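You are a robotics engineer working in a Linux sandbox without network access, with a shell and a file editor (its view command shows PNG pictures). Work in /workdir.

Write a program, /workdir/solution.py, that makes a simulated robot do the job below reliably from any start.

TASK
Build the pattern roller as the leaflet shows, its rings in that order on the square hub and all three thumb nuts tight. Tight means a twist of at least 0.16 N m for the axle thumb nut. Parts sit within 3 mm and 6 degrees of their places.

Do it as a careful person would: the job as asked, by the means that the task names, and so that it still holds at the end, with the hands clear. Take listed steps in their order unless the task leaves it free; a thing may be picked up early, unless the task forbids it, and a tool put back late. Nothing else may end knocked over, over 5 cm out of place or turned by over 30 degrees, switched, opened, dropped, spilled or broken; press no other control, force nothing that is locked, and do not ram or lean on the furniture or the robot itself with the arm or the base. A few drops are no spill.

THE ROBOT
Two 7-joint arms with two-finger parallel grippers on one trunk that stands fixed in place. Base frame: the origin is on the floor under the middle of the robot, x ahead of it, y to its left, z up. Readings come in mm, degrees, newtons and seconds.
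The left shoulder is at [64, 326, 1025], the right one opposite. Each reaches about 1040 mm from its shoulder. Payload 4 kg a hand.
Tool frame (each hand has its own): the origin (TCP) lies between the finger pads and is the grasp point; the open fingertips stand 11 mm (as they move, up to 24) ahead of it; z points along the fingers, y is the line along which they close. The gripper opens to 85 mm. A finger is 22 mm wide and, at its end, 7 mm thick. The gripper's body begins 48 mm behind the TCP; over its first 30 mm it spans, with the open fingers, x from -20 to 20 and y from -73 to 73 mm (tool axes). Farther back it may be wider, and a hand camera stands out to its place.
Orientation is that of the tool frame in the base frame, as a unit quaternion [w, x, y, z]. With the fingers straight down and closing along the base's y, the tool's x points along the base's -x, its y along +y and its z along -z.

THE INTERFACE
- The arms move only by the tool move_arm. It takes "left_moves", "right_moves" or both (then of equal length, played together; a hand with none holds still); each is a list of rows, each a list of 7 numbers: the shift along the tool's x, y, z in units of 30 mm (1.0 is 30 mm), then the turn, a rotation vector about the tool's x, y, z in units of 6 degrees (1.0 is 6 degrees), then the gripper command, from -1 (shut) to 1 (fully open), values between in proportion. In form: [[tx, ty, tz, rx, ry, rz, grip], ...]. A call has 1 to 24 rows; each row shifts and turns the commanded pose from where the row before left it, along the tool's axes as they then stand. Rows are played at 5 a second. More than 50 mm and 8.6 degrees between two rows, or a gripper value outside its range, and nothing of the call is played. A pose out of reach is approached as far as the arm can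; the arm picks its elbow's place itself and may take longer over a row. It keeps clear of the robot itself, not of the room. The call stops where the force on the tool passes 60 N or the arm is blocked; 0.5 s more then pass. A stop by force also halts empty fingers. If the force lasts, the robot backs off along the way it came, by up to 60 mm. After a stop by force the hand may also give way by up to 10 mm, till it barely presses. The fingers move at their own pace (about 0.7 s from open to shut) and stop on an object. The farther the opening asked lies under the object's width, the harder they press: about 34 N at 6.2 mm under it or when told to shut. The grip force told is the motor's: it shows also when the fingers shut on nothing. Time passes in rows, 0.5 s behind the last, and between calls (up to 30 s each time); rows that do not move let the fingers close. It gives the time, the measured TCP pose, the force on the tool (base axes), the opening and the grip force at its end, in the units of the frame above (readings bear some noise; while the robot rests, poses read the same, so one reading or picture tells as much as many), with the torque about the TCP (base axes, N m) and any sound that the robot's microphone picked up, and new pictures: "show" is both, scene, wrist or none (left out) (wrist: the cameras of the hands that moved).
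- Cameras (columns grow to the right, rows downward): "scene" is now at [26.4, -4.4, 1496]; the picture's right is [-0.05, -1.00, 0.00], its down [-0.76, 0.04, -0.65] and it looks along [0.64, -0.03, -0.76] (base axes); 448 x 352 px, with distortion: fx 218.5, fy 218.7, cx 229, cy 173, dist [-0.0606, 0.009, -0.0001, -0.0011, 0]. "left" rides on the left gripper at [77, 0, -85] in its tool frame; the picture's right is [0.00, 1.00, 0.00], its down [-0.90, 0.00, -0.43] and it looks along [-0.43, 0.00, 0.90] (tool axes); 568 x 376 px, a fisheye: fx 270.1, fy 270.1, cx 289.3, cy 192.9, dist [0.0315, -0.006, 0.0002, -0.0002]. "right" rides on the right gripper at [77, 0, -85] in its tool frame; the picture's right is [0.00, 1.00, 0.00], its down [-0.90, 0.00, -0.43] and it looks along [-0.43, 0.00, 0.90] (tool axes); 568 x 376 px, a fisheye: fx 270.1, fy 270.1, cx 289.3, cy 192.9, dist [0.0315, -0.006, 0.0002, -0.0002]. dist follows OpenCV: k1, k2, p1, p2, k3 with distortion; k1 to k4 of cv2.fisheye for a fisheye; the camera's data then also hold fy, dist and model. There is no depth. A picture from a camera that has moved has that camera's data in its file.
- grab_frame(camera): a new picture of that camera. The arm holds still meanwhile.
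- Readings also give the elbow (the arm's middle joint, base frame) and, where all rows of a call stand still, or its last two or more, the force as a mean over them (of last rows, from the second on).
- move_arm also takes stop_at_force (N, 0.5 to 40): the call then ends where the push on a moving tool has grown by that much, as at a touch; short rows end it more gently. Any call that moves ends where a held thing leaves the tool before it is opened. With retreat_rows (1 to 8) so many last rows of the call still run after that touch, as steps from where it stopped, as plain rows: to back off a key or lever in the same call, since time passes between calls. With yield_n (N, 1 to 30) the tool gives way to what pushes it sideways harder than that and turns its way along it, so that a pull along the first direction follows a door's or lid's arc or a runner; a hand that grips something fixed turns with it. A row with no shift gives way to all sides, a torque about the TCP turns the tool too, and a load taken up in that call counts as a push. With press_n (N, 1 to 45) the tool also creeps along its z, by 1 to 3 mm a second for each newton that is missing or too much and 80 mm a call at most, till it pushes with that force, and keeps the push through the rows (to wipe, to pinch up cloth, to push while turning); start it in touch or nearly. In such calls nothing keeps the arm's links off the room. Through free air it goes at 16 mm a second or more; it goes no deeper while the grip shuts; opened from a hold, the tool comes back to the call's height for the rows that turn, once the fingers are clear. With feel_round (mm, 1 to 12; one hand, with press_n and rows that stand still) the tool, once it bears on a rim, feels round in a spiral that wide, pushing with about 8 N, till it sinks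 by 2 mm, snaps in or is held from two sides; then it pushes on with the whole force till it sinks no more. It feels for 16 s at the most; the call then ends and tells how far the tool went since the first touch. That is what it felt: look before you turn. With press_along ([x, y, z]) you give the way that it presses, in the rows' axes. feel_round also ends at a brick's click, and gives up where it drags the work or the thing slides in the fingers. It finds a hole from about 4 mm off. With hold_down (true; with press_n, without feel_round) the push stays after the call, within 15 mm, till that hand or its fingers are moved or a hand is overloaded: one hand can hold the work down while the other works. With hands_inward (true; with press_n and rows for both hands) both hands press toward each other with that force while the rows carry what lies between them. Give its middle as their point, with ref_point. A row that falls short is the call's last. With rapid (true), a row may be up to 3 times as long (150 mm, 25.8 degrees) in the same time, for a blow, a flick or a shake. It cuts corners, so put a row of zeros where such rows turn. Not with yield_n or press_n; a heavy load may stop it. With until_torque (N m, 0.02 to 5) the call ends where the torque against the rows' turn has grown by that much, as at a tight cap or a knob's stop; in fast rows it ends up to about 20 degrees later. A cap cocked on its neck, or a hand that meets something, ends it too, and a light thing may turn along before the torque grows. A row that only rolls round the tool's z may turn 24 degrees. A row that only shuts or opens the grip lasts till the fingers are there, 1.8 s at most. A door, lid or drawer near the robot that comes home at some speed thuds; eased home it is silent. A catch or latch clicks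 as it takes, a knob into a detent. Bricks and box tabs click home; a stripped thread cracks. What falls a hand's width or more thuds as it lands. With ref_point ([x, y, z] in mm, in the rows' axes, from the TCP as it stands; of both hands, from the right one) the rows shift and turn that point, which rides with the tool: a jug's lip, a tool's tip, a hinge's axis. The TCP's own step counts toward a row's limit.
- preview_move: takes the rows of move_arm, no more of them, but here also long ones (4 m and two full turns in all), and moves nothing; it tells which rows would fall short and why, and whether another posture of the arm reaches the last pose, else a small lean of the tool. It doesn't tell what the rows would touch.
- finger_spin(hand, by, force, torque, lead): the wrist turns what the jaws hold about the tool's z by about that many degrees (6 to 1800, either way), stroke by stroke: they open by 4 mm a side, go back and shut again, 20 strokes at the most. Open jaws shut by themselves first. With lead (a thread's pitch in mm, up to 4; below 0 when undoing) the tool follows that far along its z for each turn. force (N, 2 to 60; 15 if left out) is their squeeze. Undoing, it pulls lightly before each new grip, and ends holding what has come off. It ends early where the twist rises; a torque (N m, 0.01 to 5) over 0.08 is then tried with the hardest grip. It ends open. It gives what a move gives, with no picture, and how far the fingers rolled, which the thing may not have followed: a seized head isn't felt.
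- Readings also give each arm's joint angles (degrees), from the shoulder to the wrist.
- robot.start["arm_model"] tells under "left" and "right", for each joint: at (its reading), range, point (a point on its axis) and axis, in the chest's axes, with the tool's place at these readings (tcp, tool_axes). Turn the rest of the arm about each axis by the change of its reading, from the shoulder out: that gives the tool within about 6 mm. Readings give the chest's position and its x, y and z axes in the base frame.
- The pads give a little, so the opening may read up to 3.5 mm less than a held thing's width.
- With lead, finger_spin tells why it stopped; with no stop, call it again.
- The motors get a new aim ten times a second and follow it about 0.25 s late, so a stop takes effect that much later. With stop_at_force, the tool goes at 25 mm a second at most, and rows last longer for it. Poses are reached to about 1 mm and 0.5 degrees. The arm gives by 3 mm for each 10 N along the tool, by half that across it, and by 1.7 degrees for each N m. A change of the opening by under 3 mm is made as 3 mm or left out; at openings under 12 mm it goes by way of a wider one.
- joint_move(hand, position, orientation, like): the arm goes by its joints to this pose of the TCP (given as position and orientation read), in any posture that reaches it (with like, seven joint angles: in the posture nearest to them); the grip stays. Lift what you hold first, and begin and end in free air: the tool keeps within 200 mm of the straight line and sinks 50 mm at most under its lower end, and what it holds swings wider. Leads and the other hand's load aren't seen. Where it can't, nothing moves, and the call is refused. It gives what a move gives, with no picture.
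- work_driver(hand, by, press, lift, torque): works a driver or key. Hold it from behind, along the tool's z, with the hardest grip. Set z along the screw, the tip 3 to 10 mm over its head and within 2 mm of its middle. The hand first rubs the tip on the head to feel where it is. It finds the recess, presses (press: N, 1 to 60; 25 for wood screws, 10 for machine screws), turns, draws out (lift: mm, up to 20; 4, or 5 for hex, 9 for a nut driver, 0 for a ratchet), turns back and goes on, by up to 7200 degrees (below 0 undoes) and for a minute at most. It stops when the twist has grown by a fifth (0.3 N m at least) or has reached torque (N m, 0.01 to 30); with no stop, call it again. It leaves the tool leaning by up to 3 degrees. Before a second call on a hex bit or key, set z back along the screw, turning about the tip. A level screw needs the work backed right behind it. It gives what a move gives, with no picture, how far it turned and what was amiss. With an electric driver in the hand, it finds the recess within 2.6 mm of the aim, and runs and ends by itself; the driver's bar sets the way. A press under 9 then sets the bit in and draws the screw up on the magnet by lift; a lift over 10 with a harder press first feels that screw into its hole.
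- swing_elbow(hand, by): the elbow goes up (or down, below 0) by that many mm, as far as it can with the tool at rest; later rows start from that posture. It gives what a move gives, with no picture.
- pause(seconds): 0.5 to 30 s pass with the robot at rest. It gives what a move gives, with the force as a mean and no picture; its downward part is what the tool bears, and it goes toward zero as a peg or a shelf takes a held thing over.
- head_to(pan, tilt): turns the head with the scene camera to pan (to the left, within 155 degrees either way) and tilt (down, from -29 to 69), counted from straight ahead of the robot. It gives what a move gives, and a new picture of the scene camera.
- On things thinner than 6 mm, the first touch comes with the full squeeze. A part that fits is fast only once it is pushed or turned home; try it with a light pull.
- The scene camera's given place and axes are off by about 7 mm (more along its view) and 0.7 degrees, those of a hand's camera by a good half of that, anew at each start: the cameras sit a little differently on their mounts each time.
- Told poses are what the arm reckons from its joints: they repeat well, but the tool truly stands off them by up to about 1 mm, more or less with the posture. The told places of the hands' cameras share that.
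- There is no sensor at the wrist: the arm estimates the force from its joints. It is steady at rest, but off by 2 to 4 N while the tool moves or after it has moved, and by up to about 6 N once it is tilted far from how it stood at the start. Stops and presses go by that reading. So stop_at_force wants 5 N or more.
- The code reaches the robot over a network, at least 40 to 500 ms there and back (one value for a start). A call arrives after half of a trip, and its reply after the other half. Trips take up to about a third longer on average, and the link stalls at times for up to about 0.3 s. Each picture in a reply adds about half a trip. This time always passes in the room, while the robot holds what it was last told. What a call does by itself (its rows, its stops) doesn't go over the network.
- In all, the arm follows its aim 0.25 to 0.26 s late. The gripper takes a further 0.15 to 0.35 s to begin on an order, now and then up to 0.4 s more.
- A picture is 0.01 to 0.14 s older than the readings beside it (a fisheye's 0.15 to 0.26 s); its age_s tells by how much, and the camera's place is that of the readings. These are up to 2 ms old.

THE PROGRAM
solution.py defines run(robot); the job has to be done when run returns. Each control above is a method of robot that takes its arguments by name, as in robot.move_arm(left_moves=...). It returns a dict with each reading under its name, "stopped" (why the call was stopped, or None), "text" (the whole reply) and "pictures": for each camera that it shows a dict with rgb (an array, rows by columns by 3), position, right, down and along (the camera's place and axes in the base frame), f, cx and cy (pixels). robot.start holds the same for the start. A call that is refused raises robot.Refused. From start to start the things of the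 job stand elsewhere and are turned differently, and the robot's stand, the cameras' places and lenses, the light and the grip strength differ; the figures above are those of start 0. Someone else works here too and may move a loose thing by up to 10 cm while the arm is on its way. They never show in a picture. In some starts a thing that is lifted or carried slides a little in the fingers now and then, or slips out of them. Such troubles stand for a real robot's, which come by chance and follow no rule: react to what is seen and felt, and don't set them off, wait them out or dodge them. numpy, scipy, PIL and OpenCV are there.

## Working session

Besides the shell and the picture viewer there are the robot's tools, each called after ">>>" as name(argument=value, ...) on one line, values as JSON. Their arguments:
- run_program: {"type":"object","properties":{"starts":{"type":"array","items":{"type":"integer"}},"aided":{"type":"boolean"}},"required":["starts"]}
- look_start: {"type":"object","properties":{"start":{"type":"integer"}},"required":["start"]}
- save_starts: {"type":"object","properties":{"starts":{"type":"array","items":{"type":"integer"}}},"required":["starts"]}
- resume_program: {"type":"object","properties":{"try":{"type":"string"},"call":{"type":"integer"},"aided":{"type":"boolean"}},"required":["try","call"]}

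Start 0 reads:
time_s: 0.0
left_position: [473.3, 267.2, 1052.4]
left_orientation: [0.001, 0.0, 1.0, -0.001]
left_ft_force: [0.0, 0.0, 0.0]
left_ft_torque: [0.0, 0.0, 0.0]
left_finger_gap: 85.3
left_grip_force: 0.0
left_joint angles: [138.0, -44.7, 83.5, 89.0, 44.6, 95.2, 128.0]
left_elbow: [284.1, 517.4, 1328.0]
right_position: [423.7, -179.5, 1095.5]
right_orientation: [0.001, 0.001, 1.0, 0.0]
right_ft_force: [0.0, 0.0, 0.0]
right_ft_torque: [0.0, 0.0, 0.0]
right_finger_gap: 85.3
right_grip_force: 0.0
right_joint angles: [-12.9, 16.3, -47.5, 83.7, 12.0, 85.2, 145.4]
right_elbow: [169.0, -363.0, 1430.0]
chest position: [0.1, 0.0, 1024.8]
chest axes: [[1.0, -0.0002, 0.0], [0.0002, 1.0, 0.0], [0.0, 0.0, 1.0]]
head pan, tilt: [-3.1, 49.8]
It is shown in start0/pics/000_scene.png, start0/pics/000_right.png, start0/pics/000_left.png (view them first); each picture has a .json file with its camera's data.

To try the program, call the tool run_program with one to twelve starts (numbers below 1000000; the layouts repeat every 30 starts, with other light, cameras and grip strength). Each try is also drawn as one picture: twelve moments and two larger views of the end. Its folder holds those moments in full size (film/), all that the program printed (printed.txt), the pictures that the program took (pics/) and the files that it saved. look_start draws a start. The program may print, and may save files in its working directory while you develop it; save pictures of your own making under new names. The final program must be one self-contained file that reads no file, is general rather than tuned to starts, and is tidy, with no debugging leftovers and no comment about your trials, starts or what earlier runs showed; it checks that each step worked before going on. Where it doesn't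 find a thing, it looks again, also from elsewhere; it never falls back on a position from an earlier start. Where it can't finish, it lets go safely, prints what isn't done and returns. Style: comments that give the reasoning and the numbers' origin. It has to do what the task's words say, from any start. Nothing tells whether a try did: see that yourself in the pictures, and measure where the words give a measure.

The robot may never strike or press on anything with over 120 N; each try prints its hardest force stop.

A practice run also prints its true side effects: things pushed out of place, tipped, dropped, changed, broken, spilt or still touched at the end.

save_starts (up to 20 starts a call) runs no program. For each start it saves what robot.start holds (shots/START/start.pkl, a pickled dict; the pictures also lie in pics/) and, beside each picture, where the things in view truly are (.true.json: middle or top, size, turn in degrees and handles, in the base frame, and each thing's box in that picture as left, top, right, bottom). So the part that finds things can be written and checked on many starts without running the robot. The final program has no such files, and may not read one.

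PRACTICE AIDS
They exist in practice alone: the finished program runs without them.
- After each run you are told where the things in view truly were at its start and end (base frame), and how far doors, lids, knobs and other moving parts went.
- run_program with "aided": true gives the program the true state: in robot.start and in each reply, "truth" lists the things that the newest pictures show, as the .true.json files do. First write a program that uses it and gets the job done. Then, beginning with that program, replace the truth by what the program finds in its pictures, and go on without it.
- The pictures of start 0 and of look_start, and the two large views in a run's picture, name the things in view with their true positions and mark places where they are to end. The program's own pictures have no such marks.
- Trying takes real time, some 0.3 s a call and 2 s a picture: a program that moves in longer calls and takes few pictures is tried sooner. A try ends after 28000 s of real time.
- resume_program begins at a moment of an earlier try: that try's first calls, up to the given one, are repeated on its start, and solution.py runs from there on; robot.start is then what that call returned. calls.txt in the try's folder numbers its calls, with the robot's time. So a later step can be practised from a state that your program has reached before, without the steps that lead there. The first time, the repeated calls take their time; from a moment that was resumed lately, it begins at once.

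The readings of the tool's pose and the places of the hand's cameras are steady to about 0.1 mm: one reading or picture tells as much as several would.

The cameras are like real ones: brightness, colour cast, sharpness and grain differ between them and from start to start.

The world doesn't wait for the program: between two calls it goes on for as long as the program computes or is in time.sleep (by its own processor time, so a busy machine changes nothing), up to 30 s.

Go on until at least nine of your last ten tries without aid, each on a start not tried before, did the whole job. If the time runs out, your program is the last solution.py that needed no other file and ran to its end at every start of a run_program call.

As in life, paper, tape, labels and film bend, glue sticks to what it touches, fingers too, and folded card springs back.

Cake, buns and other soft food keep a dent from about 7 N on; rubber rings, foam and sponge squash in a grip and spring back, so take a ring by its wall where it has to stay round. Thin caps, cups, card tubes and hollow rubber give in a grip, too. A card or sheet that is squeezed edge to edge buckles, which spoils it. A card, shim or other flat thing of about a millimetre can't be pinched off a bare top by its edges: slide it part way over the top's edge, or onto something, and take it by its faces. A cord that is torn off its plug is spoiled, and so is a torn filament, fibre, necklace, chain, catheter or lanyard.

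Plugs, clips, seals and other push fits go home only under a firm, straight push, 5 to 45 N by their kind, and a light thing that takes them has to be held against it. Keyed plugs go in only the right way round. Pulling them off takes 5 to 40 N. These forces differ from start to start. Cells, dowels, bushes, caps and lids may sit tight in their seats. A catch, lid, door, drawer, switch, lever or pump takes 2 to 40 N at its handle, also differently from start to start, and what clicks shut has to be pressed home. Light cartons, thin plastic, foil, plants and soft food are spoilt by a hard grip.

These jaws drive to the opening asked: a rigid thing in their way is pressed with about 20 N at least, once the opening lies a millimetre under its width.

```bash
cd /workdir; ls -laR . | head -50; nproc; free -g; python3 -c "import cv2, numpy, scipy; print(cv2.__version__, numpy.__version__, scipy.__version__)"; for f in start0/pics/*.json; do echo $f; cat $f; echo; done
```

```text
.:
total 16
drwxr-xr-x  4 agent agent 4096 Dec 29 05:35 .
drwxr-xr-x 22 root  root  4096 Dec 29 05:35 ..
drwxr-xr-x  2 agent agent 4096 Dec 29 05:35 pics
drwxr-xr-x  3 agent agent 4096 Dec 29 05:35 start0

./pics:
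total 8
drwxr-xr-x 2 agent agent 4096 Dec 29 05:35 .
drwxr-xr-x 4 agent agent 4096 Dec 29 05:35 ..

./start0:
total 12
drwxr-xr-x 3 agent agent 4096 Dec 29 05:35 .
drwxr-xr-x 4 agent agent 4096 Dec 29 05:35 ..
drwxr-xr-x 2 agent agent 4096 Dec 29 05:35 pics

./start0/pics:
total 908
drwxr-xr-x 2 agent agent   4096 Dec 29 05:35 .
drwxr-xr-x 3 agent agent   4096 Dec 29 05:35 ..
-rw-r--r-- 1 agent agent    271 Jan  1  1970 000_left.json
-rw-r--r-- 1 agent agent 328742 Jan  1  1970 000_left.png
-rw-r--r-- 1 agent agent    269 Jan  1  1970 000_right.json
-rw-r--r-- 1 agent agent 310854 Jan  1  1970 000_right.png
-rw-r--r-- 1 agent agent    274 Jan  1  1970 000_scene.json
-rw-r--r-- 1 agent agent 264285 Jan  1  1970 000_scene.png
2
               total        used        free      shared  buff/cache   available
Mem:               3           0           3           0           0           3
Swap:              0           0           0
4.12.0 2.3.5 1.16.1
start0/pics/000_left.json
{"position": [396.5, 266.6, 1137.1], "right": [-0.0008, 1.0, -0.0012], "down": [0.9022, 0.0012, 0.4315], "along": [0.4315, -0.0007, -0.9022], "f": 270.1, "cx": 289.3, "cy": 192.9, "fy": 270.1, "dist": [0.0315, -0.006, 0.0002, -0.0002], "model": "fisheye", "age_s": 0.198}
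start0/pics/000_right.json
{"position": [345.9, -178.9, 1179.8], "right": [0.001, 1.0, 0.0004], "down": [0.9024, -0.001, 0.4308], "along": [0.4308, -0.0001, -0.9024], "f": 270.1, "cx": 289.3, "cy": 192.9, "fy": 270.1, "dist": [0.0315, -0.006, 0.0002, -0.0002], "model": "fisheye", "age_s": 0.242}
start0/pics/000_scene.json
{"position": [26.4, -4.4, 1496.0], "right": [-0.0535, -0.9986, 0.0], "down": [-0.7625, 0.0409, -0.6457], "along": [0.6448, -0.0345, -0.7636], "f": 218.5, "cx": 229.0, "cy": 173.0, "fy": 218.7, "dist": [-0.0606, 0.009, -0.0001, -0.0011, 0], "model": "radial", "age_s": 0.033}
```

View /workdir/start0/pics/000_scene.png

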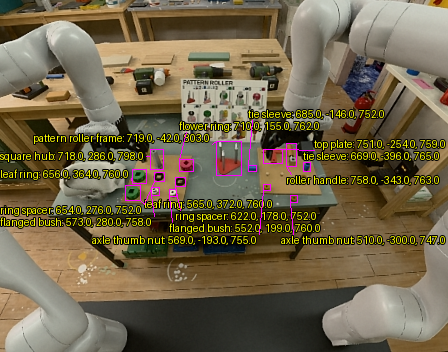

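View /workdir/start0/pics/000_right.png

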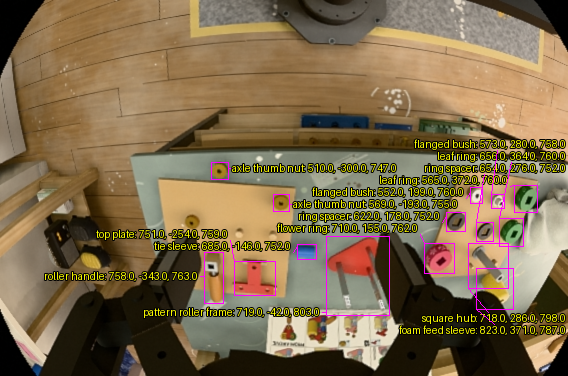

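View /workdir/start0/pics/000_left.png

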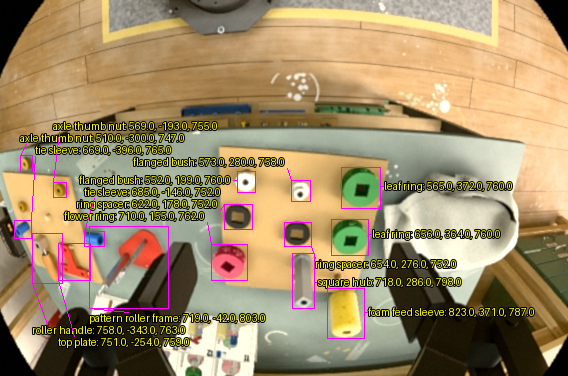

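>>> save_starts(starts=[0,1,2,3,4,5,6,7,8,9,10,11,12,13,14,15,16,17,18,19])

```text
shots/0: start.pkl, pics/000_scene.true.json, pics/000_right.true.json, pics/000_left.true.json
shots/1: start.pkl, pics/000_scene.true.json, pics/000_right.true.json, pics/000_left.true.json
shots/2: start.pkl, pics/000_scene.true.json, pics/000_right.true.json, pics/000_left.true.json
shots/3: start.pkl, pics/000_scene.true.json, pics/000_right.true.json, pics/000_left.true.json
shots/4: start.pkl, pics/000_scene.true.json, pics/000_right.true.json, pics/000_left.true.json
shots/5: start.pkl, pics/000_scene.true.json, pics/000_right.true.json, pics/000_left.true.json
shots/6: start.pkl, pics/000_scene.true.json, pics/000_right.true.json, pics/000_left.true.json
shots/7: start.pkl, pics/000_scene.true.json, pics/000_right.true.json, pics/000_left.true.json
shots/8: start.pkl, pics/000_scene.true.json, pics/000_right.true.json, pics/000_left.true.json
shots/9: start.pkl, pics/000_scene.true.json, pics/000_right.true.json, pics/000_left.true.json
shots/10: start.pkl, pics/000_scene.true.json, pics/000_right.true.json, pics/000_left.true.json
shots/11: start.pkl, pics/000_scene.true.json, pics/000_right.true.json, pics/000_left.true.json
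shots/12: start.pkl, pics/000_scene.true.json, pics/000_right.true.json, pics/000_left.true.json
shots/13: start.pkl, pics/000_scene.true.json, pics/000_right.true.json, pics/000_left.true.json
shots/14: start.pkl, pics/000_scene.true.json, pics/000_right.true.json, pics/000_left.true.json
shots/15: start.pkl, pics/000_scene.true.json, pics/000_right.true.json, pics/000_left.true.json
shots/16: start.pkl, pics/000_scene.true.json, pics/000_right.true.json, pics/000_left.true.json
shots/17: start.pkl, pics/000_scene.true.json, pics/000_right.true.json, pics/000_left.true.json
shots/18: start.pkl, pics/000_scene.true.json, pics/000_right.true.json, pics/000_left.true.json
shots/19: start.pkl, pics/000_scene.true.json, pics/000_right.true.json, pics/000_left.true.json
```

>>> look_start(start=1)

```text
time_s: 0.0
left_position: [468.7, 275.4, 1010.0]
left_orientation: [0.0, 0.0, 1.0, 0.0]
left_ft_force: [0.0, 0.0, 0.0]
left_ft_torque: [0.0, 0.0, 0.0]
left_finger_gap: 85.2
left_grip_force: 0.2
left_joint angles: [-23.5, 21.6, -43.3, 93.0, 15.5, 71.5, 157.2]
left_elbow: [195.9, 397.0, 1418.1]
right_position: [439.7, -134.0, 1067.8]
right_orientation: [0.0, 0.0, 1.0, 0.0]
right_ft_force: [0.0, 0.0, 0.0]
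right_ft_torque: [0.0, 0.0, 0.0]
right_finger_gap: 85.2
right_grip_force: 0.0
right_joint angles: [-0.9, 20.8, -40.9, 82.2, 13.6, 82.0, 140.0]
right_elbow: [205.0, -339.1, 1420.2]
chest position: [0.1, 0.0, 1024.8]
chest axes: [[1.0, 0.0, 0.0], [0.0, 1.0, 0.0], [0.0, 0.0, 1.0]]
head pan, tilt: [7.6, 49.1]
pictures: runs/002_start1/pics/000_scene.png, runs/002_start1/pics/000_right.png, runs/002_start1/pics/000_left.png
```

```bash
cd /workdir; ls -R shots/0; for f in shots/0/pics/*.true.json; do echo $f; cat $f; echo; done; python3 -c "
import pickle
s=pickle.load(open('shots/0/start.pkl','rb'))
for k,v in s.items():
    if k!='pictures': print(k, v)
    else:
        for c,p in v.items(): print(c,{a:(b if a!='rgb' else b.shape) for a,b in p.items()})
"
```

```text
shots/0:
pics
start.pkl

shots/0/pics:
000_left.json
000_left.png
000_left.true.json
000_right.json
000_right.png
000_right.true.json
000_scene.json
000_scene.png
000_scene.true.json
shots/0/pics/000_left.true.json
{"time_s": 0.0, "things": [{"name": "pattern roller frame", "centre": [719.0, -42.0, 803.0], "size": [106.0, 113.0, 127.0], "yaw": 10.0, "tilt": 0, "foot_top_z": [740.0, 867.0], "box": [89, 226, 168, 308]}, {"name": "square hub", "centre": [718.0, 286.0, 798.0], "size": [38.0, 38.0, 100.0], "yaw": -128.0, "tilt": 0, "foot_top_z": [748.0, 848.0], "box": [292, 253, 314, 308]}, {"name": "leaf ring", "centre": [565.0, 372.0, 760.0], "size": [57.0, 57.0, 24.0], "yaw": -95.0, "tilt": 0, "foot_top_z": [748.0, 772.0], "box": [341, 167, 380, 208]}, {"name": "ring spacer", "centre": [654.0, 276.0, 752.0], "size": [44.0, 44.0, 8.0], "yaw": -95.0, "tilt": 0, "foot_top_z": [748.0, 756.0], "box": [284, 222, 311, 246]}, {"name": "flower ring", "centre": [710.0, 155.0, 762.0], "size": [57.0, 57.0, 28.0], "yaw": -132.0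, "tilt": 0, "foot_top_z": [748.0, 776.0], "box": [211, 244, 247, 280]}, {"name": "ring spacer", "centre": [622.0, 178.0, 752.0], "size": [44.0, 44.0, 8.0], "yaw": -10.0, "tilt": 0, "foot_top_z": [748.0, 756.0], "box": [224, 204, 252, 229]}, {"name": "leaf ring", "centre": [656.0, 364.0, 760.0], "size": [57.0, 57.0, 24.0], "yaw": -95.0, "tilt": 0, "foot_top_z": [748.0, 772.0], "box": [331, 219, 368, 255]}, {"name": "flanged bush", "centre": [573.0, 280.0, 758.0], "size": [28.0, 28.0, 21.0], "yaw": 179.0, "tilt": 0, "foot_top_z": [748.0, 769.0], "box": [291, 180, 310, 201]}, {"name": "foam feed sleeve", "centre": [823.0, 371.0, 787.0], "size": [55.0, 55.0, 84.0], "yaw": -86.0, "tilt": 12, "foot_top_z": [739.0, 834.0], "box": [327, 288, 364, 338]}, {"name": "flanged bush", "centre": [552.0, 199.0, 760.0], "size": [28.0, 28.0, 21.0], "yaw": -95.0, "tilt": 180, "foot_top_z": [750.0, 771.0], "box": [237, 171, 255, 192]}, {"name": "tie sleeve", "centre": [685.0, -146.0, 752.0], "size": [26.0, 26.0, 35.0], "yaw": -5.0, "tilt": 90, "foot_top_z": [735.0, 769.0], "box": [84, 231, 104, 246]}, {"name": "tie sleeve", "centre": [669.0, -396.0, 765.0], "size": [26.0, 26.0, 35.0], "yaw": -55.0, "tilt": 0, "foot_top_z": [748.0, 783.0], "box": [14, 220, 31, 238]}, {"name": "roller handle", "centre": [758.0, -343.0, 763.0], "size": [29.0, 131.0, 30.0], "yaw": 85.0, "tilt": 0, "foot_top_z": [747.0, 778.0], "box": [32, 233, 62, 283]}, {"name": "top plate", "centre": [751.0, -254.0, 759.0], "size": [88.0, 93.0, 6.0], "yaw": -95.0, "tilt": 0, "foot_top_z": [756.0, 762.0], "box": [58, 243, 90, 280]}, {"name": "axle thumb nut", "centre": [510.0, -300.0, 747.0], "size": [28.0, 28.0, 14.0], "yaw": -106.0, "tilt": 0, "foot_top_z": [740.0, 754.0], "box": [20, 155, 32, 171]}, {"name": "axle thumb nut",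 "centre": [569.0, -193.0, 755.0], "size": [28.0, 28.0, 14.0], "yaw": -60.0, "tilt": 0, "foot_top_z": [748.0, 762.0], "box": [53, 182, 66, 197]}]}
shots/0/pics/000_right.true.json
{"time_s": 0.0, "things": [{"name": "pattern roller frame", "centre": [719.0, -42.0, 803.0], "size": [106.0, 113.0, 127.0], "yaw": 10.0, "tilt": 0, "foot_top_z": [740.0, 867.0], "box": [326, 236, 389, 315]}, {"name": "square hub", "centre": [718.0, 286.0, 798.0], "size": [38.0, 38.0, 100.0], "yaw": -128.0, "tilt": 0, "foot_top_z": [748.0, 848.0], "box": [468, 243, 508, 288]}, {"name": "leaf ring", "centre": [565.0, 372.0, 760.0], "size": [57.0, 57.0, 24.0], "yaw": -95.0, "tilt": 0, "foot_top_z": [748.0, 772.0], "box": [514, 185, 537, 212]}, {"name": "ring spacer", "centre": [654.0, 276.0, 752.0], "size": [44.0, 44.0, 8.0], "yaw": -95.0, "tilt": 0, "foot_top_z": [748.0, 756.0], "box": [476, 222, 493, 241]}, {"name": "flower ring", "centre": [710.0, 155.0, 762.0], "size": [57.0, 57.0, 28.0], "yaw": -132.0, "tilt": 0, "foot_top_z": [748.0, 776.0], "box": [424, 243, 454, 273]}, {"name": "ring spacer", "centre": [622.0, 178.0, 752.0], "size": [44.0, 44.0, 8.0], "yaw": -10.0, "tilt": 0, "foot_top_z": [748.0, 756.0], "box": [446, 212, 465, 231]}, {"name": "leaf ring", "centre": [656.0, 364.0, 760.0], "size": [57.0, 57.0, 24.0], "yaw": -95.0, "tilt": 0, "foot_top_z": [748.0, 772.0], "box": [499, 218, 523, 246]}, {"name": "flanged bush", "centre": [573.0, 280.0, 758.0], "size": [28.0, 28.0, 21.0], "yaw": 179.0, "tilt": 0, "foot_top_z": [748.0, 769.0], "box": [491, 194, 504, 208]}, {"name": "foam feed sleeve", "centre": [823.0, 371.0, 787.0], "size": [55.0, 55.0, 84.0], "yaw": -86.0, "tilt": 12, "foot_top_z": [739.0, 834.0], "box": [476, 268, 513, 309]}, {"name": "flanged bush", "centre": [552.0, 199.0,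 760.0], "size": [28.0, 28.0, 21.0], "yaw": -95.0, "tilt": 180, "foot_top_z": [750.0, 771.0], "box": [470, 187, 482, 203]}, {"name": "tie sleeve", "centre": [685.0, -146.0, 752.0], "size": [26.0, 26.0, 35.0], "yaw": -5.0, "tilt": 90, "foot_top_z": [735.0, 769.0], "box": [297, 244, 316, 259]}, {"name": "tie sleeve", "centre": [669.0, -396.0, 765.0], "size": [26.0, 26.0, 35.0], "yaw": -55.0, "tilt": 0, "foot_top_z": [748.0, 783.0]}, {"name": "roller handle", "centre": [758.0, -343.0, 763.0], "size": [29.0, 131.0, 30.0], "yaw": 85.0, "tilt": 0, "foot_top_z": [747.0, 778.0], "box": [204, 252, 223, 303]}, {"name": "top plate", "centre": [751.0, -254.0, 759.0], "size": [88.0, 93.0, 6.0], "yaw": -95.0, "tilt": 0, "foot_top_z": [756.0, 762.0], "box": [234, 261, 275, 295]}, {"name": "axle thumb nut", "centre": [510.0, -300.0, 747.0], "size": [28.0, 28.0, 14.0], "yaw": -106.0, "tilt": 0, "foot_top_z": [740.0, 754.0], "box": [211, 162, 228, 179]}, {"name": "axle thumb nut", "centre": [569.0, -193.0, 755.0], "size": [28.0, 28.0, 14.0], "yaw": -60.0, "tilt": 0, "foot_top_z": [748.0, 762.0], "box": [273, 194, 289, 211]}]}
shots/0/pics/000_scene.true.json
{"time_s": 0.0, "things": [{"name": "pattern roller frame", "centre": [719.0, -42.0, 803.0], "size": [106.0, 113.0, 127.0], "yaw": 10.0, "tilt": 0, "foot_top_z": [740.0, 867.0], "box": [216, 141, 241, 175]}, {"name": "square hub", "centre": [718.0, 286.0, 798.0], "size": [38.0, 38.0, 100.0], "yaw": -128.0, "tilt": 0, "foot_top_z": [748.0, 848.0], "box": [150, 149, 163, 169]}, {"name": "leaf ring", "centre": [565.0, 372.0, 760.0], "size": [57.0, 57.0, 24.0], "yaw": -95.0, "tilt": 0, "foot_top_z": [748.0, 772.0], "box": [125, 185, 140, 200]}, {"name": "ring spacer", "centre": [654.0, 276.0, 752.0], "size": [44.0, 44.0, 8.0], "yaw": -95.0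, "tilt": 0, "foot_top_z": [748.0, 756.0], "box": [154, 172, 164, 181]}, {"name": "flower ring", "centre": [710.0, 155.0, 762.0], "size": [57.0, 57.0, 28.0], "yaw": -132.0, "tilt": 0, "foot_top_z": [748.0, 776.0], "box": [179, 159, 193, 171]}, {"name": "ring spacer", "centre": [622.0, 178.0, 752.0], "size": [44.0, 44.0, 8.0], "yaw": -10.0, "tilt": 0, "foot_top_z": [748.0, 756.0], "box": [175, 177, 185, 186]}, {"name": "leaf ring", "centre": [656.0, 364.0, 760.0], "size": [57.0, 57.0, 24.0], "yaw": -95.0, "tilt": 0, "foot_top_z": [748.0, 772.0], "box": [132, 169, 146, 183]}, {"name": "flanged bush", "centre": [573.0, 280.0, 758.0], "size": [28.0, 28.0, 21.0], "yaw": 179.0, "tilt": 0, "foot_top_z": [748.0, 769.0], "box": [151, 187, 159, 195]}, {"name": "foam feed sleeve", "centre": [823.0, 371.0, 787.0], "size": [55.0, 55.0, 84.0], "yaw": -86.0, "tilt": 12, "foot_top_z": [739.0, 834.0]}, {"name": "flanged bush", "centre": [552.0, 199.0, 760.0], "size": [28.0, 28.0, 21.0], "yaw": -95.0, "tilt": 180, "foot_top_z": [750.0, 771.0], "box": [169, 189, 176, 196]}, {"name": "tie sleeve", "centre": [685.0, -146.0, 752.0], "size": [26.0, 26.0, 35.0], "yaw": -5.0, "tilt": 90, "foot_top_z": [735.0, 769.0], "box": [248, 165, 256, 171]}, {"name": "tie sleeve", "centre": [669.0, -396.0, 765.0], "size": [26.0, 26.0, 35.0], "yaw": -55.0, "tilt": 0, "foot_top_z": [748.0, 783.0], "box": [303, 162, 310, 171]}, {"name": "roller handle", "centre": [758.0, -343.0, 763.0], "size": [29.0, 131.0, 30.0], "yaw": 85.0, "tilt": 0, "foot_top_z": [747.0, 778.0], "box": [286, 143, 296, 166]}, {"name": "top plate", "centre": [751.0, -254.0, 759.0], "size": [88.0, 93.0, 6.0], "yaw": -95.0, "tilt": 0, "foot_top_z": [756.0, 762.0], "box": [263, 149, 282, 163]}, {"name": "axle thumb nut", "centre": [510.0, -300.0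, 747.0], "size": [28.0, 28.0, 14.0], "yaw": -106.0, "tilt": 0, "foot_top_z": [740.0, 754.0], "box": [290, 195, 297, 202]}, {"name": "axle thumb nut", "centre": [569.0, -193.0, 755.0], "size": [28.0, 28.0, 14.0], "yaw": -60.0, "tilt": 0, "foot_top_z": [748.0, 762.0], "box": [263, 184, 270, 190]}]}
stopped None
text time_s: 0.0
left_position: [473.3, 267.2, 1052.4]
left_orientation: [0.001, 0.0, 1.0, -0.001]
left_ft_force: [0.0, 0.0, 0.0]
left_ft_torque: [0.0, 0.0, 0.0]
left_finger_gap: 85.3
left_grip_force: 0.0
left_joint angles: [138.0, -44.7, 83.5, 89.0, 44.6, 95.2, 128.0]
left_elbow: [284.1, 517.4, 1328.0]
right_position: [423.7, -179.5, 1095.5]
right_orientation: [0.001, 0.001, 1.0, 0.0]
right_ft_force: [0.0, 0.0, 0.0]
right_ft_torque: [0.0, 0.0, 0.0]
right_finger_gap: 85.3
right_grip_force: 0.0
right_joint angles: [-12.9, 16.3, -47.5, 83.7, 12.0, 85.2, 145.4]
right_elbow: [169.0, -363.0, 1430.0]
chest position: [0.1, 0.0, 1024.8]
chest axes: [[1.0, -0.0002, 0.0], [0.0002, 1.0, 0.0], [0.0, 0.0, 1.0]]
head pan, tilt: [-3.1, 49.8]
time_s 0.0
left_position [473.3, 267.2, 1052.4]
left_orientation [0.001, 0.0, 1.0, -0.001]
left_ft_force [0.0, 0.0, 0.0]
left_ft_torque [0.0, 0.0, 0.0]
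left_finger_gap 85.3
left_grip_force 0.0
left_joint angles [138.0, -44.7, 83.5, 89.0, 44.6, 95.2, 128.0]
left_elbow [284.1, 517.4, 1328.0]
right_position [423.7, -179.5, 1095.5]
right_orientation [0.001, 0.001, 1.0, 0.0]
right_ft_force [0.0, 0.0, 0.0]
right_ft_torque [0.0, 0.0, 0.0]
right_finger_gap 85.3
right_grip_force 0.0
right_joint angles [-12.9, 16.3, -47.5, 83.7, 12.0, 85.2, 145.4]
right_elbow [169.0, -363.0, 1430.0]
chest position [0.1, 0.0, 1024.8]
chest axes [[1.0, -0.0002, 0.0], [0.0002, 1.0, 0.0], [0.0, 0.0, 1.0]]
head pan, tilt [-3.1, 49.8]
scene {'position': array([  26.4,   -4.4, 1496. ]), 'right': array([-0.0535, -0.9986,  0.    ]), 'down': array([-0.7625,  0.0409, -0.6457]), 'along': array([ 0.6448, -0.0345, -0.7636]), 'f': 218.5, 'cx': 229.0, 'cy': 173.0, 'fy': 218.7, 'dist': array([-0.0606,  0.009 , -0.0001, -0.0011,  0.    ]), 'model': 'radial', 'age_s': 0.033, 'rgb': (352, 448, 3)}
right {'position': array([ 345.9, -178.9, 1179.8]), 'right': array([1.e-03, 1.e+00, 4.e-04]), 'down': array([ 0.9024, -0.001 ,  0.4308]), 'along': array([ 4.308e-01, -1.000e-04, -9.024e-01]), 'f': 270.1, 'cx': 289.3, 'cy': 192.9, 'fy': 270.1, 'dist': array([ 0.0315, -0.006 ,  0.0002, -0.0002]), 'model': 'fisheye', 'age_s': 0.242, 'rgb': (376, 568, 3)}
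left {'position': array([ 396.5,  266.6, 1137.1]), 'right': array([-8.0e-04,  1.0e+00, -1.2e-03]), 'down': array([0.9022, 0.0012, 0.4315]), 'along': array([ 4.315e-01, -7.000e-04, -9.022e-01]), 'f': 270.1, 'cx': 289.3, 'cy': 192.9, 'fy': 270.1, 'dist': array([ 0.0315, -0.006 ,  0.0002, -0.0002]), 'model': 'fisheye', 'age_s': 0.198, 'rgb': (376, 568, 3)}
arm_model {'left': {'at': [138.01, -44.69, 83.5, 88.99, 44.6, 95.18, 128.02], 'range': [[-175.0, 175.0], [-126.0, 126.0], [-175.0, 175.0], [2.0, 145.0], [-175.0, 175.0], [-117.0, 117.0], [-175.0, 175.0]], 'point': [[60.0, 330.0, -128.4], [63.6, 326.0, 0.0], [177.8, 420.3, 149.6], [284.0, 516.8, 303.6], [408.1, 350.9, 327.2], [473.0, 267.8, 337.0], [473.1, 267.5, 169.5]], 'axis': [[0.0, 0.0, -1.0], [0.669, -0.7432, 0.0], [0.5227, 0.4705, 0.7109], [0.6007, 0.3885, -0.6988], [0.6141, -0.7839, 0.0921], [0.7872, 0.6167, 0.0005], [0.0014, -0.0011, -1.0]], 'slides': [False, False, False, False, False, False, False], 'tcp': [473.4, 267.3, 27.5], 'tool_axes': [[-1.0, -0.0009, -0.0014], [-0.0009, 1.0, -0.0011], [0.0014, -0.0011, -1.0]]}, 'right': {'at': [-12.87, 16.27, -47.54, 83.73, 11.97, 85.16, 145.45], 'range': [[-175.0, 175.0], [-126.0, 126.0], [-175.0, 175.0], [2.0, 145.0], [-175.0, 175.0], [-117.0, 117.0], [-175.0, 175.0]], 'point': [[60.0, -330.0, -128.4], [58.8, -335.2, 0.0], [114.8, -354.6, 202.0], [168.9, -362.5, 405.2], [336.6, -239.6, 389.2], [423.4, -179.7, 380.4], [423.5, -179.4, 212.9]], 'axis': [[0.0, 0.0, 1.0], [0.2227, 0.9749, 0.0], [-0.2731, 0.0624, -0.96], [-0.5401, 0.8159, 0.2067], [-0.8212, -0.5646, 0.0832], [-0.5666, 0.824, 0.0], [-0.0009, -0.0007, 1.0]], 'slides': [False, False, False, False, False, False, False], 'tcp': [423.6, -179.3, 70.9], 'tool_axes': [[-1.0, 0.0007, -0.0009], [0.0007, 1.0, 0.0007], [0.0009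, 0.0007, -1.0]]}}
```

View /workdir/runs/002_start1/pics/000_scene.png

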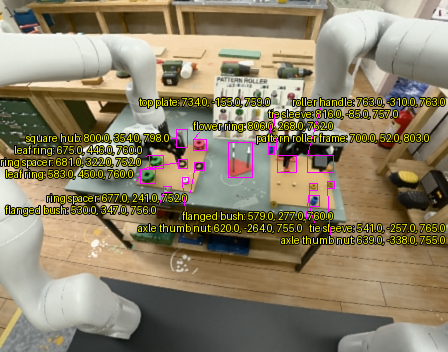

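```bash
cd /workdir; mkdir -p v; cat > up.py <<'E'
import sys,cv2
# up.py in out scale [x0 y0 x1 y1]
im=cv2.imread(sys.argv[1]); s=float(sys.argv[3])
if len(sys.argv)>4:
    x0,y0,x1,y1=map(int,sys.argv[4:8]); im=im[y0:y1,x0:x1]
cv2.imwrite(sys.argv[2],cv2.resize(im,None,fx=s,fy=s,interpolation=cv2.INTER_CUBIC))
E
python3 up.py shots/0/pics/000_scene.png v/a.png 5 100 60 350 240; python3 up.py shots/0/pics/000_right.png v/b.png 3 100 130 568 376; python3 up.py shots/0/pics/000_left.png v/c.png 3 0 130 468 376
```

```text
(no output)
```

View /workdir/v/a.png

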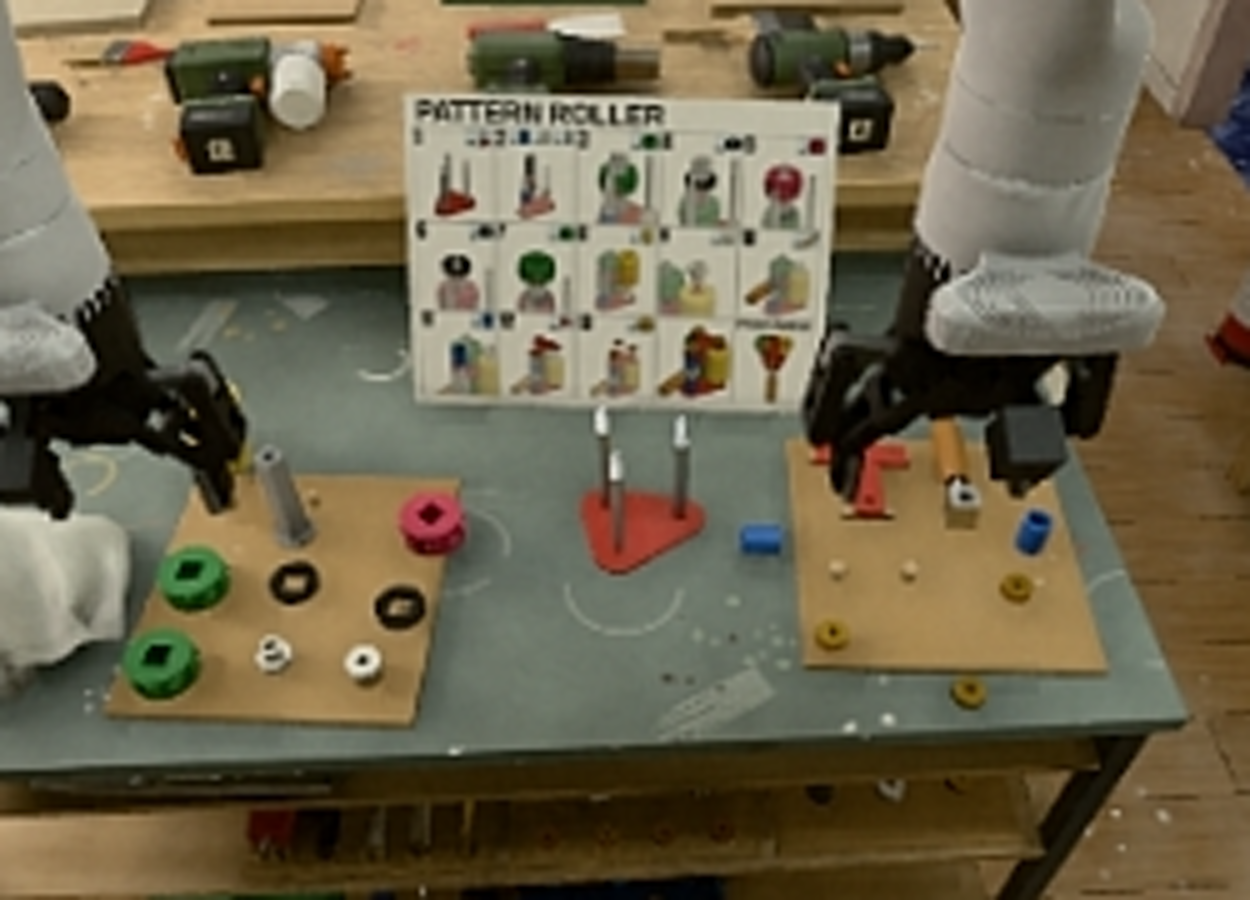

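View /workdir/v/b.png

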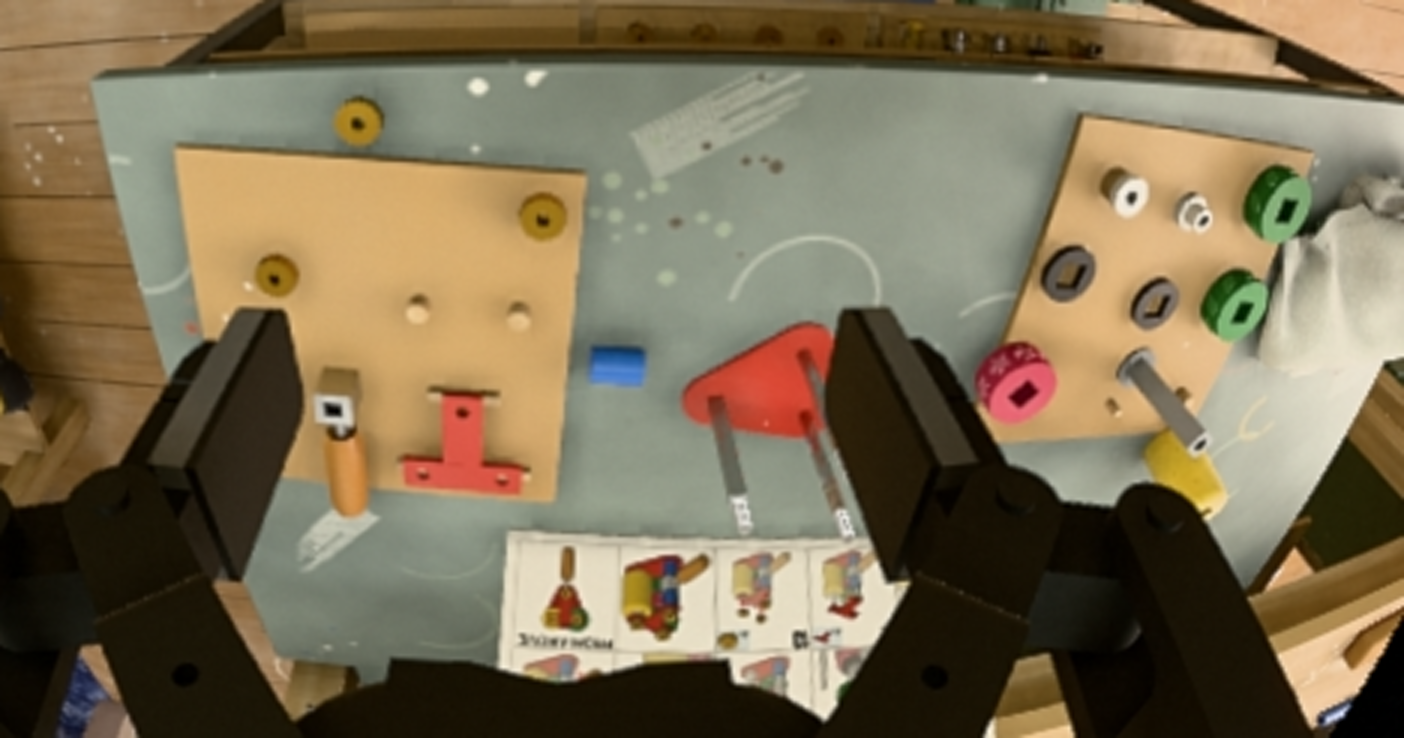

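View /workdir/v/c.png

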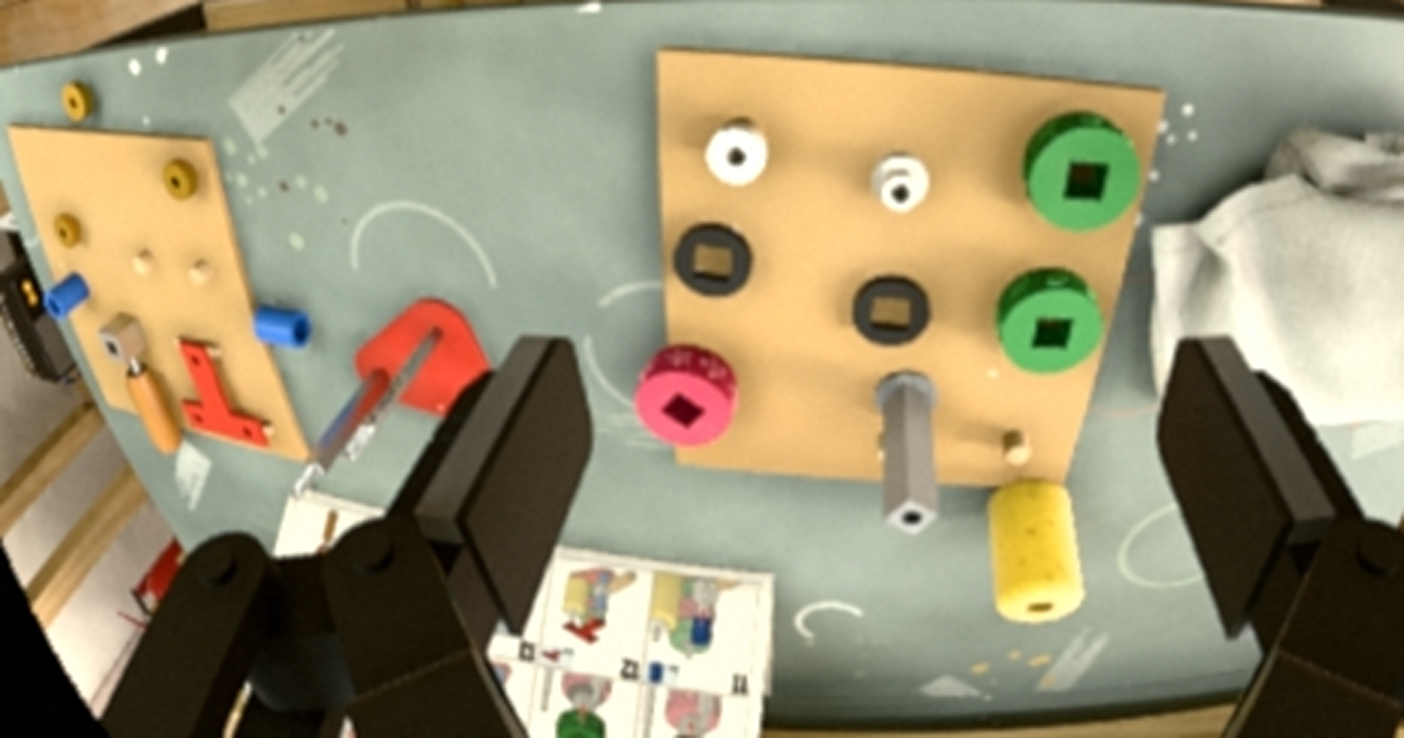

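>>> save_starts(starts=[20,21,22,23,24,25,26,27,28,29])

```text
shots/20: start.pkl, pics/000_scene.true.json, pics/000_right.true.json, pics/000_left.true.json
shots/21: start.pkl, pics/000_scene.true.json, pics/000_right.true.json, pics/000_left.true.json
shots/22: start.pkl, pics/000_scene.true.json, pics/000_right.true.json, pics/000_left.true.json
shots/23: start.pkl, pics/000_scene.true.json, pics/000_right.true.json, pics/000_left.true.json
shots/24: start.pkl, pics/000_scene.true.json, pics/000_right.true.json, pics/000_left.true.json
shots/25: start.pkl, pics/000_scene.true.json, pics/000_right.true.json, pics/000_left.true.json
shots/26: start.pkl, pics/000_scene.true.json, pics/000_right.true.json, pics/000_left.true.json
shots/27: start.pkl, pics/000_scene.true.json, pics/000_right.true.json, pics/000_left.true.json
shots/28: start.pkl, pics/000_scene.true.json, pics/000_right.true.json, pics/000_left.true.json
shots/29: start.pkl, pics/000_scene.true.json, pics/000_right.true.json, pics/000_left.true.json
```

```bash
cd /workdir; cat > surv.py <<'E'
import json,glob,pickle,sys
for s in range(30):
    seen={}
    for f in sorted(glob.glob(f'shots/{s}/pics/*.true.json')):
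        for t in json.load(open(f))['things']:
            seen[(t['name'],tuple(t['centre']))]=t
    print('---',s, len(seen))
    for k in sorted(seen):
        t=seen[k]
        extra={a:b for a,b in t.items() if a not in('name','centre','size','yaw','tilt','foot_top_z','box')}
        print(f"{t['name'][:14]:14s}",[int(x) for x in t['centre']],int(t['yaw']),t['tilt'],[int(x) for x in t['foot_top_z']],extra or '')
E
python3 surv.py | head -200
```

```text
--- 0 16
axle thumb nut [510, -300, 747] -106 0 [740, 754] 
axle thumb nut [569, -193, 755] -60 0 [748, 762] 
flanged bush   [552, 199, 760] -95 180 [750, 771] 
flanged bush   [573, 280, 758] 179 0 [748, 769] 
flower ring    [710, 155, 762] -132 0 [748, 776] 
foam feed slee [823, 371, 787] -86 12 [739, 834] 
leaf ring      [565, 372, 760] -95 0 [748, 772] 
leaf ring      [656, 364, 760] -95 0 [748, 772] 
pattern roller [719, -42, 803] 10 0 [740, 867] 
ring spacer    [622, 178, 752] -10 0 [748, 756] 
ring spacer    [654, 276, 752] -95 0 [748, 756] 
roller handle  [758, -343, 763] 85 0 [747, 778] 
square hub     [718, 286, 798] -128 0 [748, 848] 
tie sleeve     [669, -396, 765] -55 0 [748, 783] 
tie sleeve     [685, -146, 752] -5 90 [735, 769] 
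top plate      [751, -254, 759] -95 0 [756, 762] 
--- 1 16
axle thumb nut [620, -264, 755] 90 0 [748, 762] 
axle thumb nut [639, -338, 755] 110 0 [748, 762] 
flanged bush   [530, 347, 756] 24 35 [737, 775] 
flanged bush   [579, 277, 760] -92 180 [750, 771] 
flower ring    [806, 268, 762] 160 0 [748, 776] 
foam feed slee [775, 443, 790] -92 0 [748, 832] 
leaf ring      [583, 450, 760] -92 0 [748, 772] 
leaf ring      [675, 446, 760] -92 0 [748, 772] 
pattern roller [700, 52, 803] 7 0 [740, 867] 
ring spacer    [677, 241, 752] 139 0 [748, 756] 
ring spacer    [681, 322, 752] 99 0 [748, 756] 
roller handle  [763, -310, 763] -47 0 [747, 778] 
square hub     [800, 354, 798] -13 0 [748, 848] 
tie sleeve     [541, -257, 765] 130 0 [748, 783] 
tie sleeve     [816, -85, 757] -68 0 [740, 775] 
top plate      [734, -155, 759] -90 0 [756, 762] 
--- 2 16
axle thumb nut [562, -317, 752] 75 47 [734, 770] 
axle thumb nut [604, -433, 755] 145 0 [748, 762] 
flanged bush   [639, 193, 760] -91 180 [750, 771] 
flanged bush   [640, 278, 758] -91 0 [748, 769] 
flower ring    [857, 177, 762] -174 0 [748, 776] 
foam feed slee [860, 387, 790] 166 0 [748, 832] 
leaf ring      [611, 395, 760] 88 0 [748, 772] 
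leaf ring      [726, 285, 760] -37 0 [748, 772] 
pattern roller [684, -17, 803] -168 0 [740, 867] 
ring spacer    [587, 258, 750] 177 16 [740, 760] 
ring spacer    [697, 152, 752] -43 0 [748, 756] 
roller handle  [853, -404, 762] -131 6 [740, 783] 
square hub     [745, 377, 798] -136 0 [748, 848] 
tie sleeve     [698, -210, 765] -4 0 [748, 783] 
tie sleeve     [732, -359, 765] -72 0 [748, 783] 
top plate      [782, -271, 759] -93 0 [756, 762] 
--- 3 16
axle thumb nut [520, -440, 755] -178 0 [748, 762] 
axle thumb nut [597, -381, 755] 165 0 [748, 762] 
flanged bush   [567, 130, 760] -90 180 [750, 771] 
flanged bush   [574, 174, 758] 81 0 [748, 769] 
flower ring    [791, 94, 762] 94 0 [748, 776] 
foam feed slee [810, 353, 787] 177 14 [737, 837] 
leaf ring      [526, 319, 760] -119 0 [748, 772] 
leaf ring      [690, 288, 760] 115 0 [748, 772] 
pattern roller [668, -51, 803] -130 0 [740, 867] 
ring spacer    [679, 77, 750] 85 16 [739, 760] 
ring spacer    [709, 195, 752] 103 0 [748, 756] 
roller handle  [708, -420, 763] -94 0 [747, 778] 
square hub     [782, 268, 798] -45 0 [748, 848] 
tie sleeve     [534, -352, 765] 174 0 [748, 783] 
tie sleeve     [585, -455, 765] 35 0 [748, 783] 
top plate      [737, -287, 759] -94 0 [756, 762] 
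--- 4 16
axle thumb nut [570, -430, 755] -40 0 [748, 762] 
axle thumb nut [654, -310, 755] -158 0 [748, 762] 
flanged bush   [554, 196, 760] -90 180 [750, 771] 
flanged bush   [577, 259, 758] -95 0 [748, 769] 
flower ring    [784, 145, 760] -91 13 [738, 782] 
foam feed slee [784, 360, 790] -29 0 [748, 832] 
leaf ring      [546, 363, 760] -41 0 [748, 772] 
leaf ring      [644, 369, 760] -90 0 [748, 772] 
pattern roller [679, 16, 803] 29 0 [740, 867] 
ring spacer    [538, 145, 750] -90 17 [740, 760] 
ring spacer    [634, 300, 752] 104 0 [748, 756] 
roller handle  [713, -396, 763] -176 0 [747, 778] 
square hub     [764, 257, 798] 76 0 [748, 848] 
tie sleeve     [507, -386, 752] -84 90 [735, 769] 
tie sleeve     [652, -374, 765] 78 0 [748, 783] 
top plate      [755, -254, 759] -92 0 [756, 762] 
--- 5 16
axle thumb nut [607, -235, 755] -118 0 [748, 762] 
axle thumb nut [641, -434, 755] -152 0 [748, 762] 
flanged bush   [550, 255, 758] -22 0 [748, 769] 
flanged bush   [567, 180, 760] -90 180 [750, 771] 
flower ring    [687, 241, 762] 139 0 [748, 776] 
foam feed slee [757, 353, 790] -90 0 [748, 832] 
leaf ring      [533, 368, 760] 19 0 [748, 772] 
leaf ring      [670, 345, 760] 100 0 [748, 772] 
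pattern roller [706, -108, 803] 100 0 [740, 867] 
ring spacer    [670, 125, 749] 8 15 [739, 760] 
ring spacer    [816, 268, 749] -10 13 [739, 758] 
roller handle  [795, -442, 762] -106 0 [747, 777] 
square hub     [567, 70, 755] -170 93 [728, 783] 
tie sleeve     [510, -373, 757] -32 0 [740, 775] 
tie sleeve     [709, -352, 765] 93 0 [748, 783] 
top plate      [754, -260, 759] -88 0 [756, 762] 
--- 6 16
axle thumb nut [619, -364, 755] 135 0 [748, 762] 
axle thumb nut [624, -447, 755] -145 0 [748, 762] 
flanged bush   [554, 264, 758] 165 0 [748, 769] 
flanged bush   [581, 198, 760] -89 180 [750, 771] 
flower ring    [643, 271, 762] 66 0 [748, 776] 
foam feed slee [768, 375, 790] -89 0 [748, 832] 
leaf ring      [585, 360, 760] 150 0 [748, 772] 
leaf ring      [668, 373, 760] -89 0 [748, 772] 
pattern roller [702, 11, 803] -33 0 [740, 867] 
ring spacer    [677, 174, 752] -26 0 [748, 756] 
ring spacer    [731, 272, 752] 96 0 [748, 756] 
roller handle  [752, -362, 763] 100 0 [747, 778] 
square hub     [802, 285, 798] 46 0 [748, 848] 
tie sleeve     [609, -266, 765] -179 0 [748, 783] 
tie sleeve     [700, -176, 757] -147 0 [740, 775] 
top plate      [731, -260, 759] -90 0 [756, 762] 
--- 7 16
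axle thumb nut [560, -428, 755] 141 0 [748, 762] 
axle thumb nut [720, -507, 747] 64 0 [740, 754] 
flanged bush   [558, 131, 760] -95 180 [750, 771] 
flanged bush   [578, 85, 758] 97 0 [748, 769] 
flower ring    [746, 78, 762] -153 0 [748, 776] 
foam feed slee [807, 338, 787] 156 15 [740, 835] 
leaf ring      [540, 227, 760] -99 0 [748, 772] 
leaf ring      [681, 279, 760] 50 0 [748, 772] 
pattern roller [637, -27, 803] -178 0 [740, 867] 
ring spacer    [635, 198, 752] -120 0 [748, 756] 
ring spacer    [652, 124, 752] -95 0 [748, 756] 
roller handle  [721, -425, 763] -91 0 [747, 778] 
square hub     [759, 205, 798] -95 0 [748, 848] 
tie sleeve     [568, -238, 765] -144 0 [748, 783] 
tie sleeve     [661, -343, 765] -154 0 [748, 783] 
top plate      [743, -290, 759] -91 0 [756, 762] 
--- 8 16
axle thumb nut [516, -286, 751] 158 33 [735, 766] 
axle thumb nut [535, -179, 755] -39 0 [748, 762] 
flanged bush   [525, 154, 758] -85 0 [748, 769] 
flanged bush   [567, 180, 760] -90 180 [750, 771] 
flower ring    [746, 123, 760] 138 12 [738, 782] 
foam feed slee [817, 290, 787] 76 15 [738, 836] 
leaf ring      [581, 344, 760] 114 0 [748, 772] 
leaf ring      [678, 354, 760] -148 0 [748, 772] 
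pattern roller [703, -52, 803] 131 0 [740, 867] 
ring spacer    [512, 242, 749] -84 15 [739, 759] 
ring spacer    [662, 180, 752] -90 0 [748, 756] 
roller handle  [566, -457, 755] 92 0 [739, 770] 
square hub     [673, 248, 798] 125 0 [748, 848] 
tie sleeve     [627, -311, 765] 28 0 [748, 783] 
tie sleeve     [760, -149, 752] -2 90 [735, 769] 
top plate      [740, -250, 759] -94 0 [756, 762] 
--- 9 16
axle thumb nut [549, -456, 749] -164 12 [738, 759] 
axle thumb nut [560, -379, 755] 23 0 [748, 762] 
flanged bush   [567, 169, 760] -87 180 [750, 771] 
flanged bush   [573, 229, 758] 128 0 [748, 769] 
flower ring    [759, 153, 762] 174 0 [748, 776] 
foam feed slee [749, 351, 790] -87 0 [748, 832] 
leaf ring      [557, 342, 760] -87 0 [748, 772] 
leaf ring      [660, 365, 760] 54 0 [748, 772] 
pattern roller [644, -38, 803] -147 0 [740, 867] 
ring spacer    [636, 278, 752] 179 0 [748, 756] 
ring spacer    [649, 132, 752] -61 0 [748, 756] 
roller handle  [736, -430, 763] 52 0 [747, 778] 
square hub     [762, 246, 798] -114 0 [748, 848] 
tie sleeve     [488, -234, 752] -83 90 [735, 769] 
tie sleeve     [552, -147, 752] 6 90 [735, 769] 
top plate      [733, -255, 759] -90 0 [756, 762] 
--- 10 16
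axle thumb nut [510, -370, 747] -84 0 [740, 754] 
axle thumb nut [669, -242, 755] 97 0 [748, 762] 
flanged bush   [508, 177, 754] 13 19 [739, 770] 
flanged bush   [567, 180, 760] -90 180 [750, 771] 
flower ring    [725, 130, 761] -139 16 [737, 786] 
foam feed slee [821, 392, 787] 129 12 [738, 836] 
leaf ring      [565, 353, 760] -90 0 [748, 772] 
leaf ring      [650, 376, 760] 5 0 [748, 772] 
pattern roller [608, -3, 803] 165 0 [740, 867] 
ring spacer    [639, 136, 752] -67 0 [748, 756] 
ring spacer    [686, 288, 752] 24 0 [748, 756] 
roller handle  [745, -418, 762] 111 13 [740, 784] 
square hub     [784, 266, 798] 67 0 [748, 848] 
tie sleeve     [538, -173, 765] 112 0 [748, 783] 
tie sleeve     [578, -384, 765] 35 0 [748, 783] 
top plate      [743, -223, 759] -87 0 [756, 762] 
--- 11 16
axle thumb nut [605, -362, 752] 154 44 [733, 770] 
axle thumb nut [645, -248, 755] 145 0 [748, 762] 
flanged bush   [513, 328, 755] -176 25 [740, 771] 
flanged bush   [567, 280, 760] -90 180 [750, 771] 
flower ring    [808, 260, 761] 123 15 [737, 785] 
foam feed slee [757, 453, 790] -90 0 [748, 832] 
leaf ring      [556, 463, 760] 38 0 [748, 772] 
leaf ring      [657, 453, 760] -90 0 [748, 772] 
pattern roller [711, 68, 803] 162 0 [740, 867] 
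ring spacer    [662, 365, 752] -90 0 [748, 756] 
ring spacer    [680, 290, 752] 135 0 [748, 756] 
roller handle  [795, -285, 762] -125 0 [747, 777] 
```

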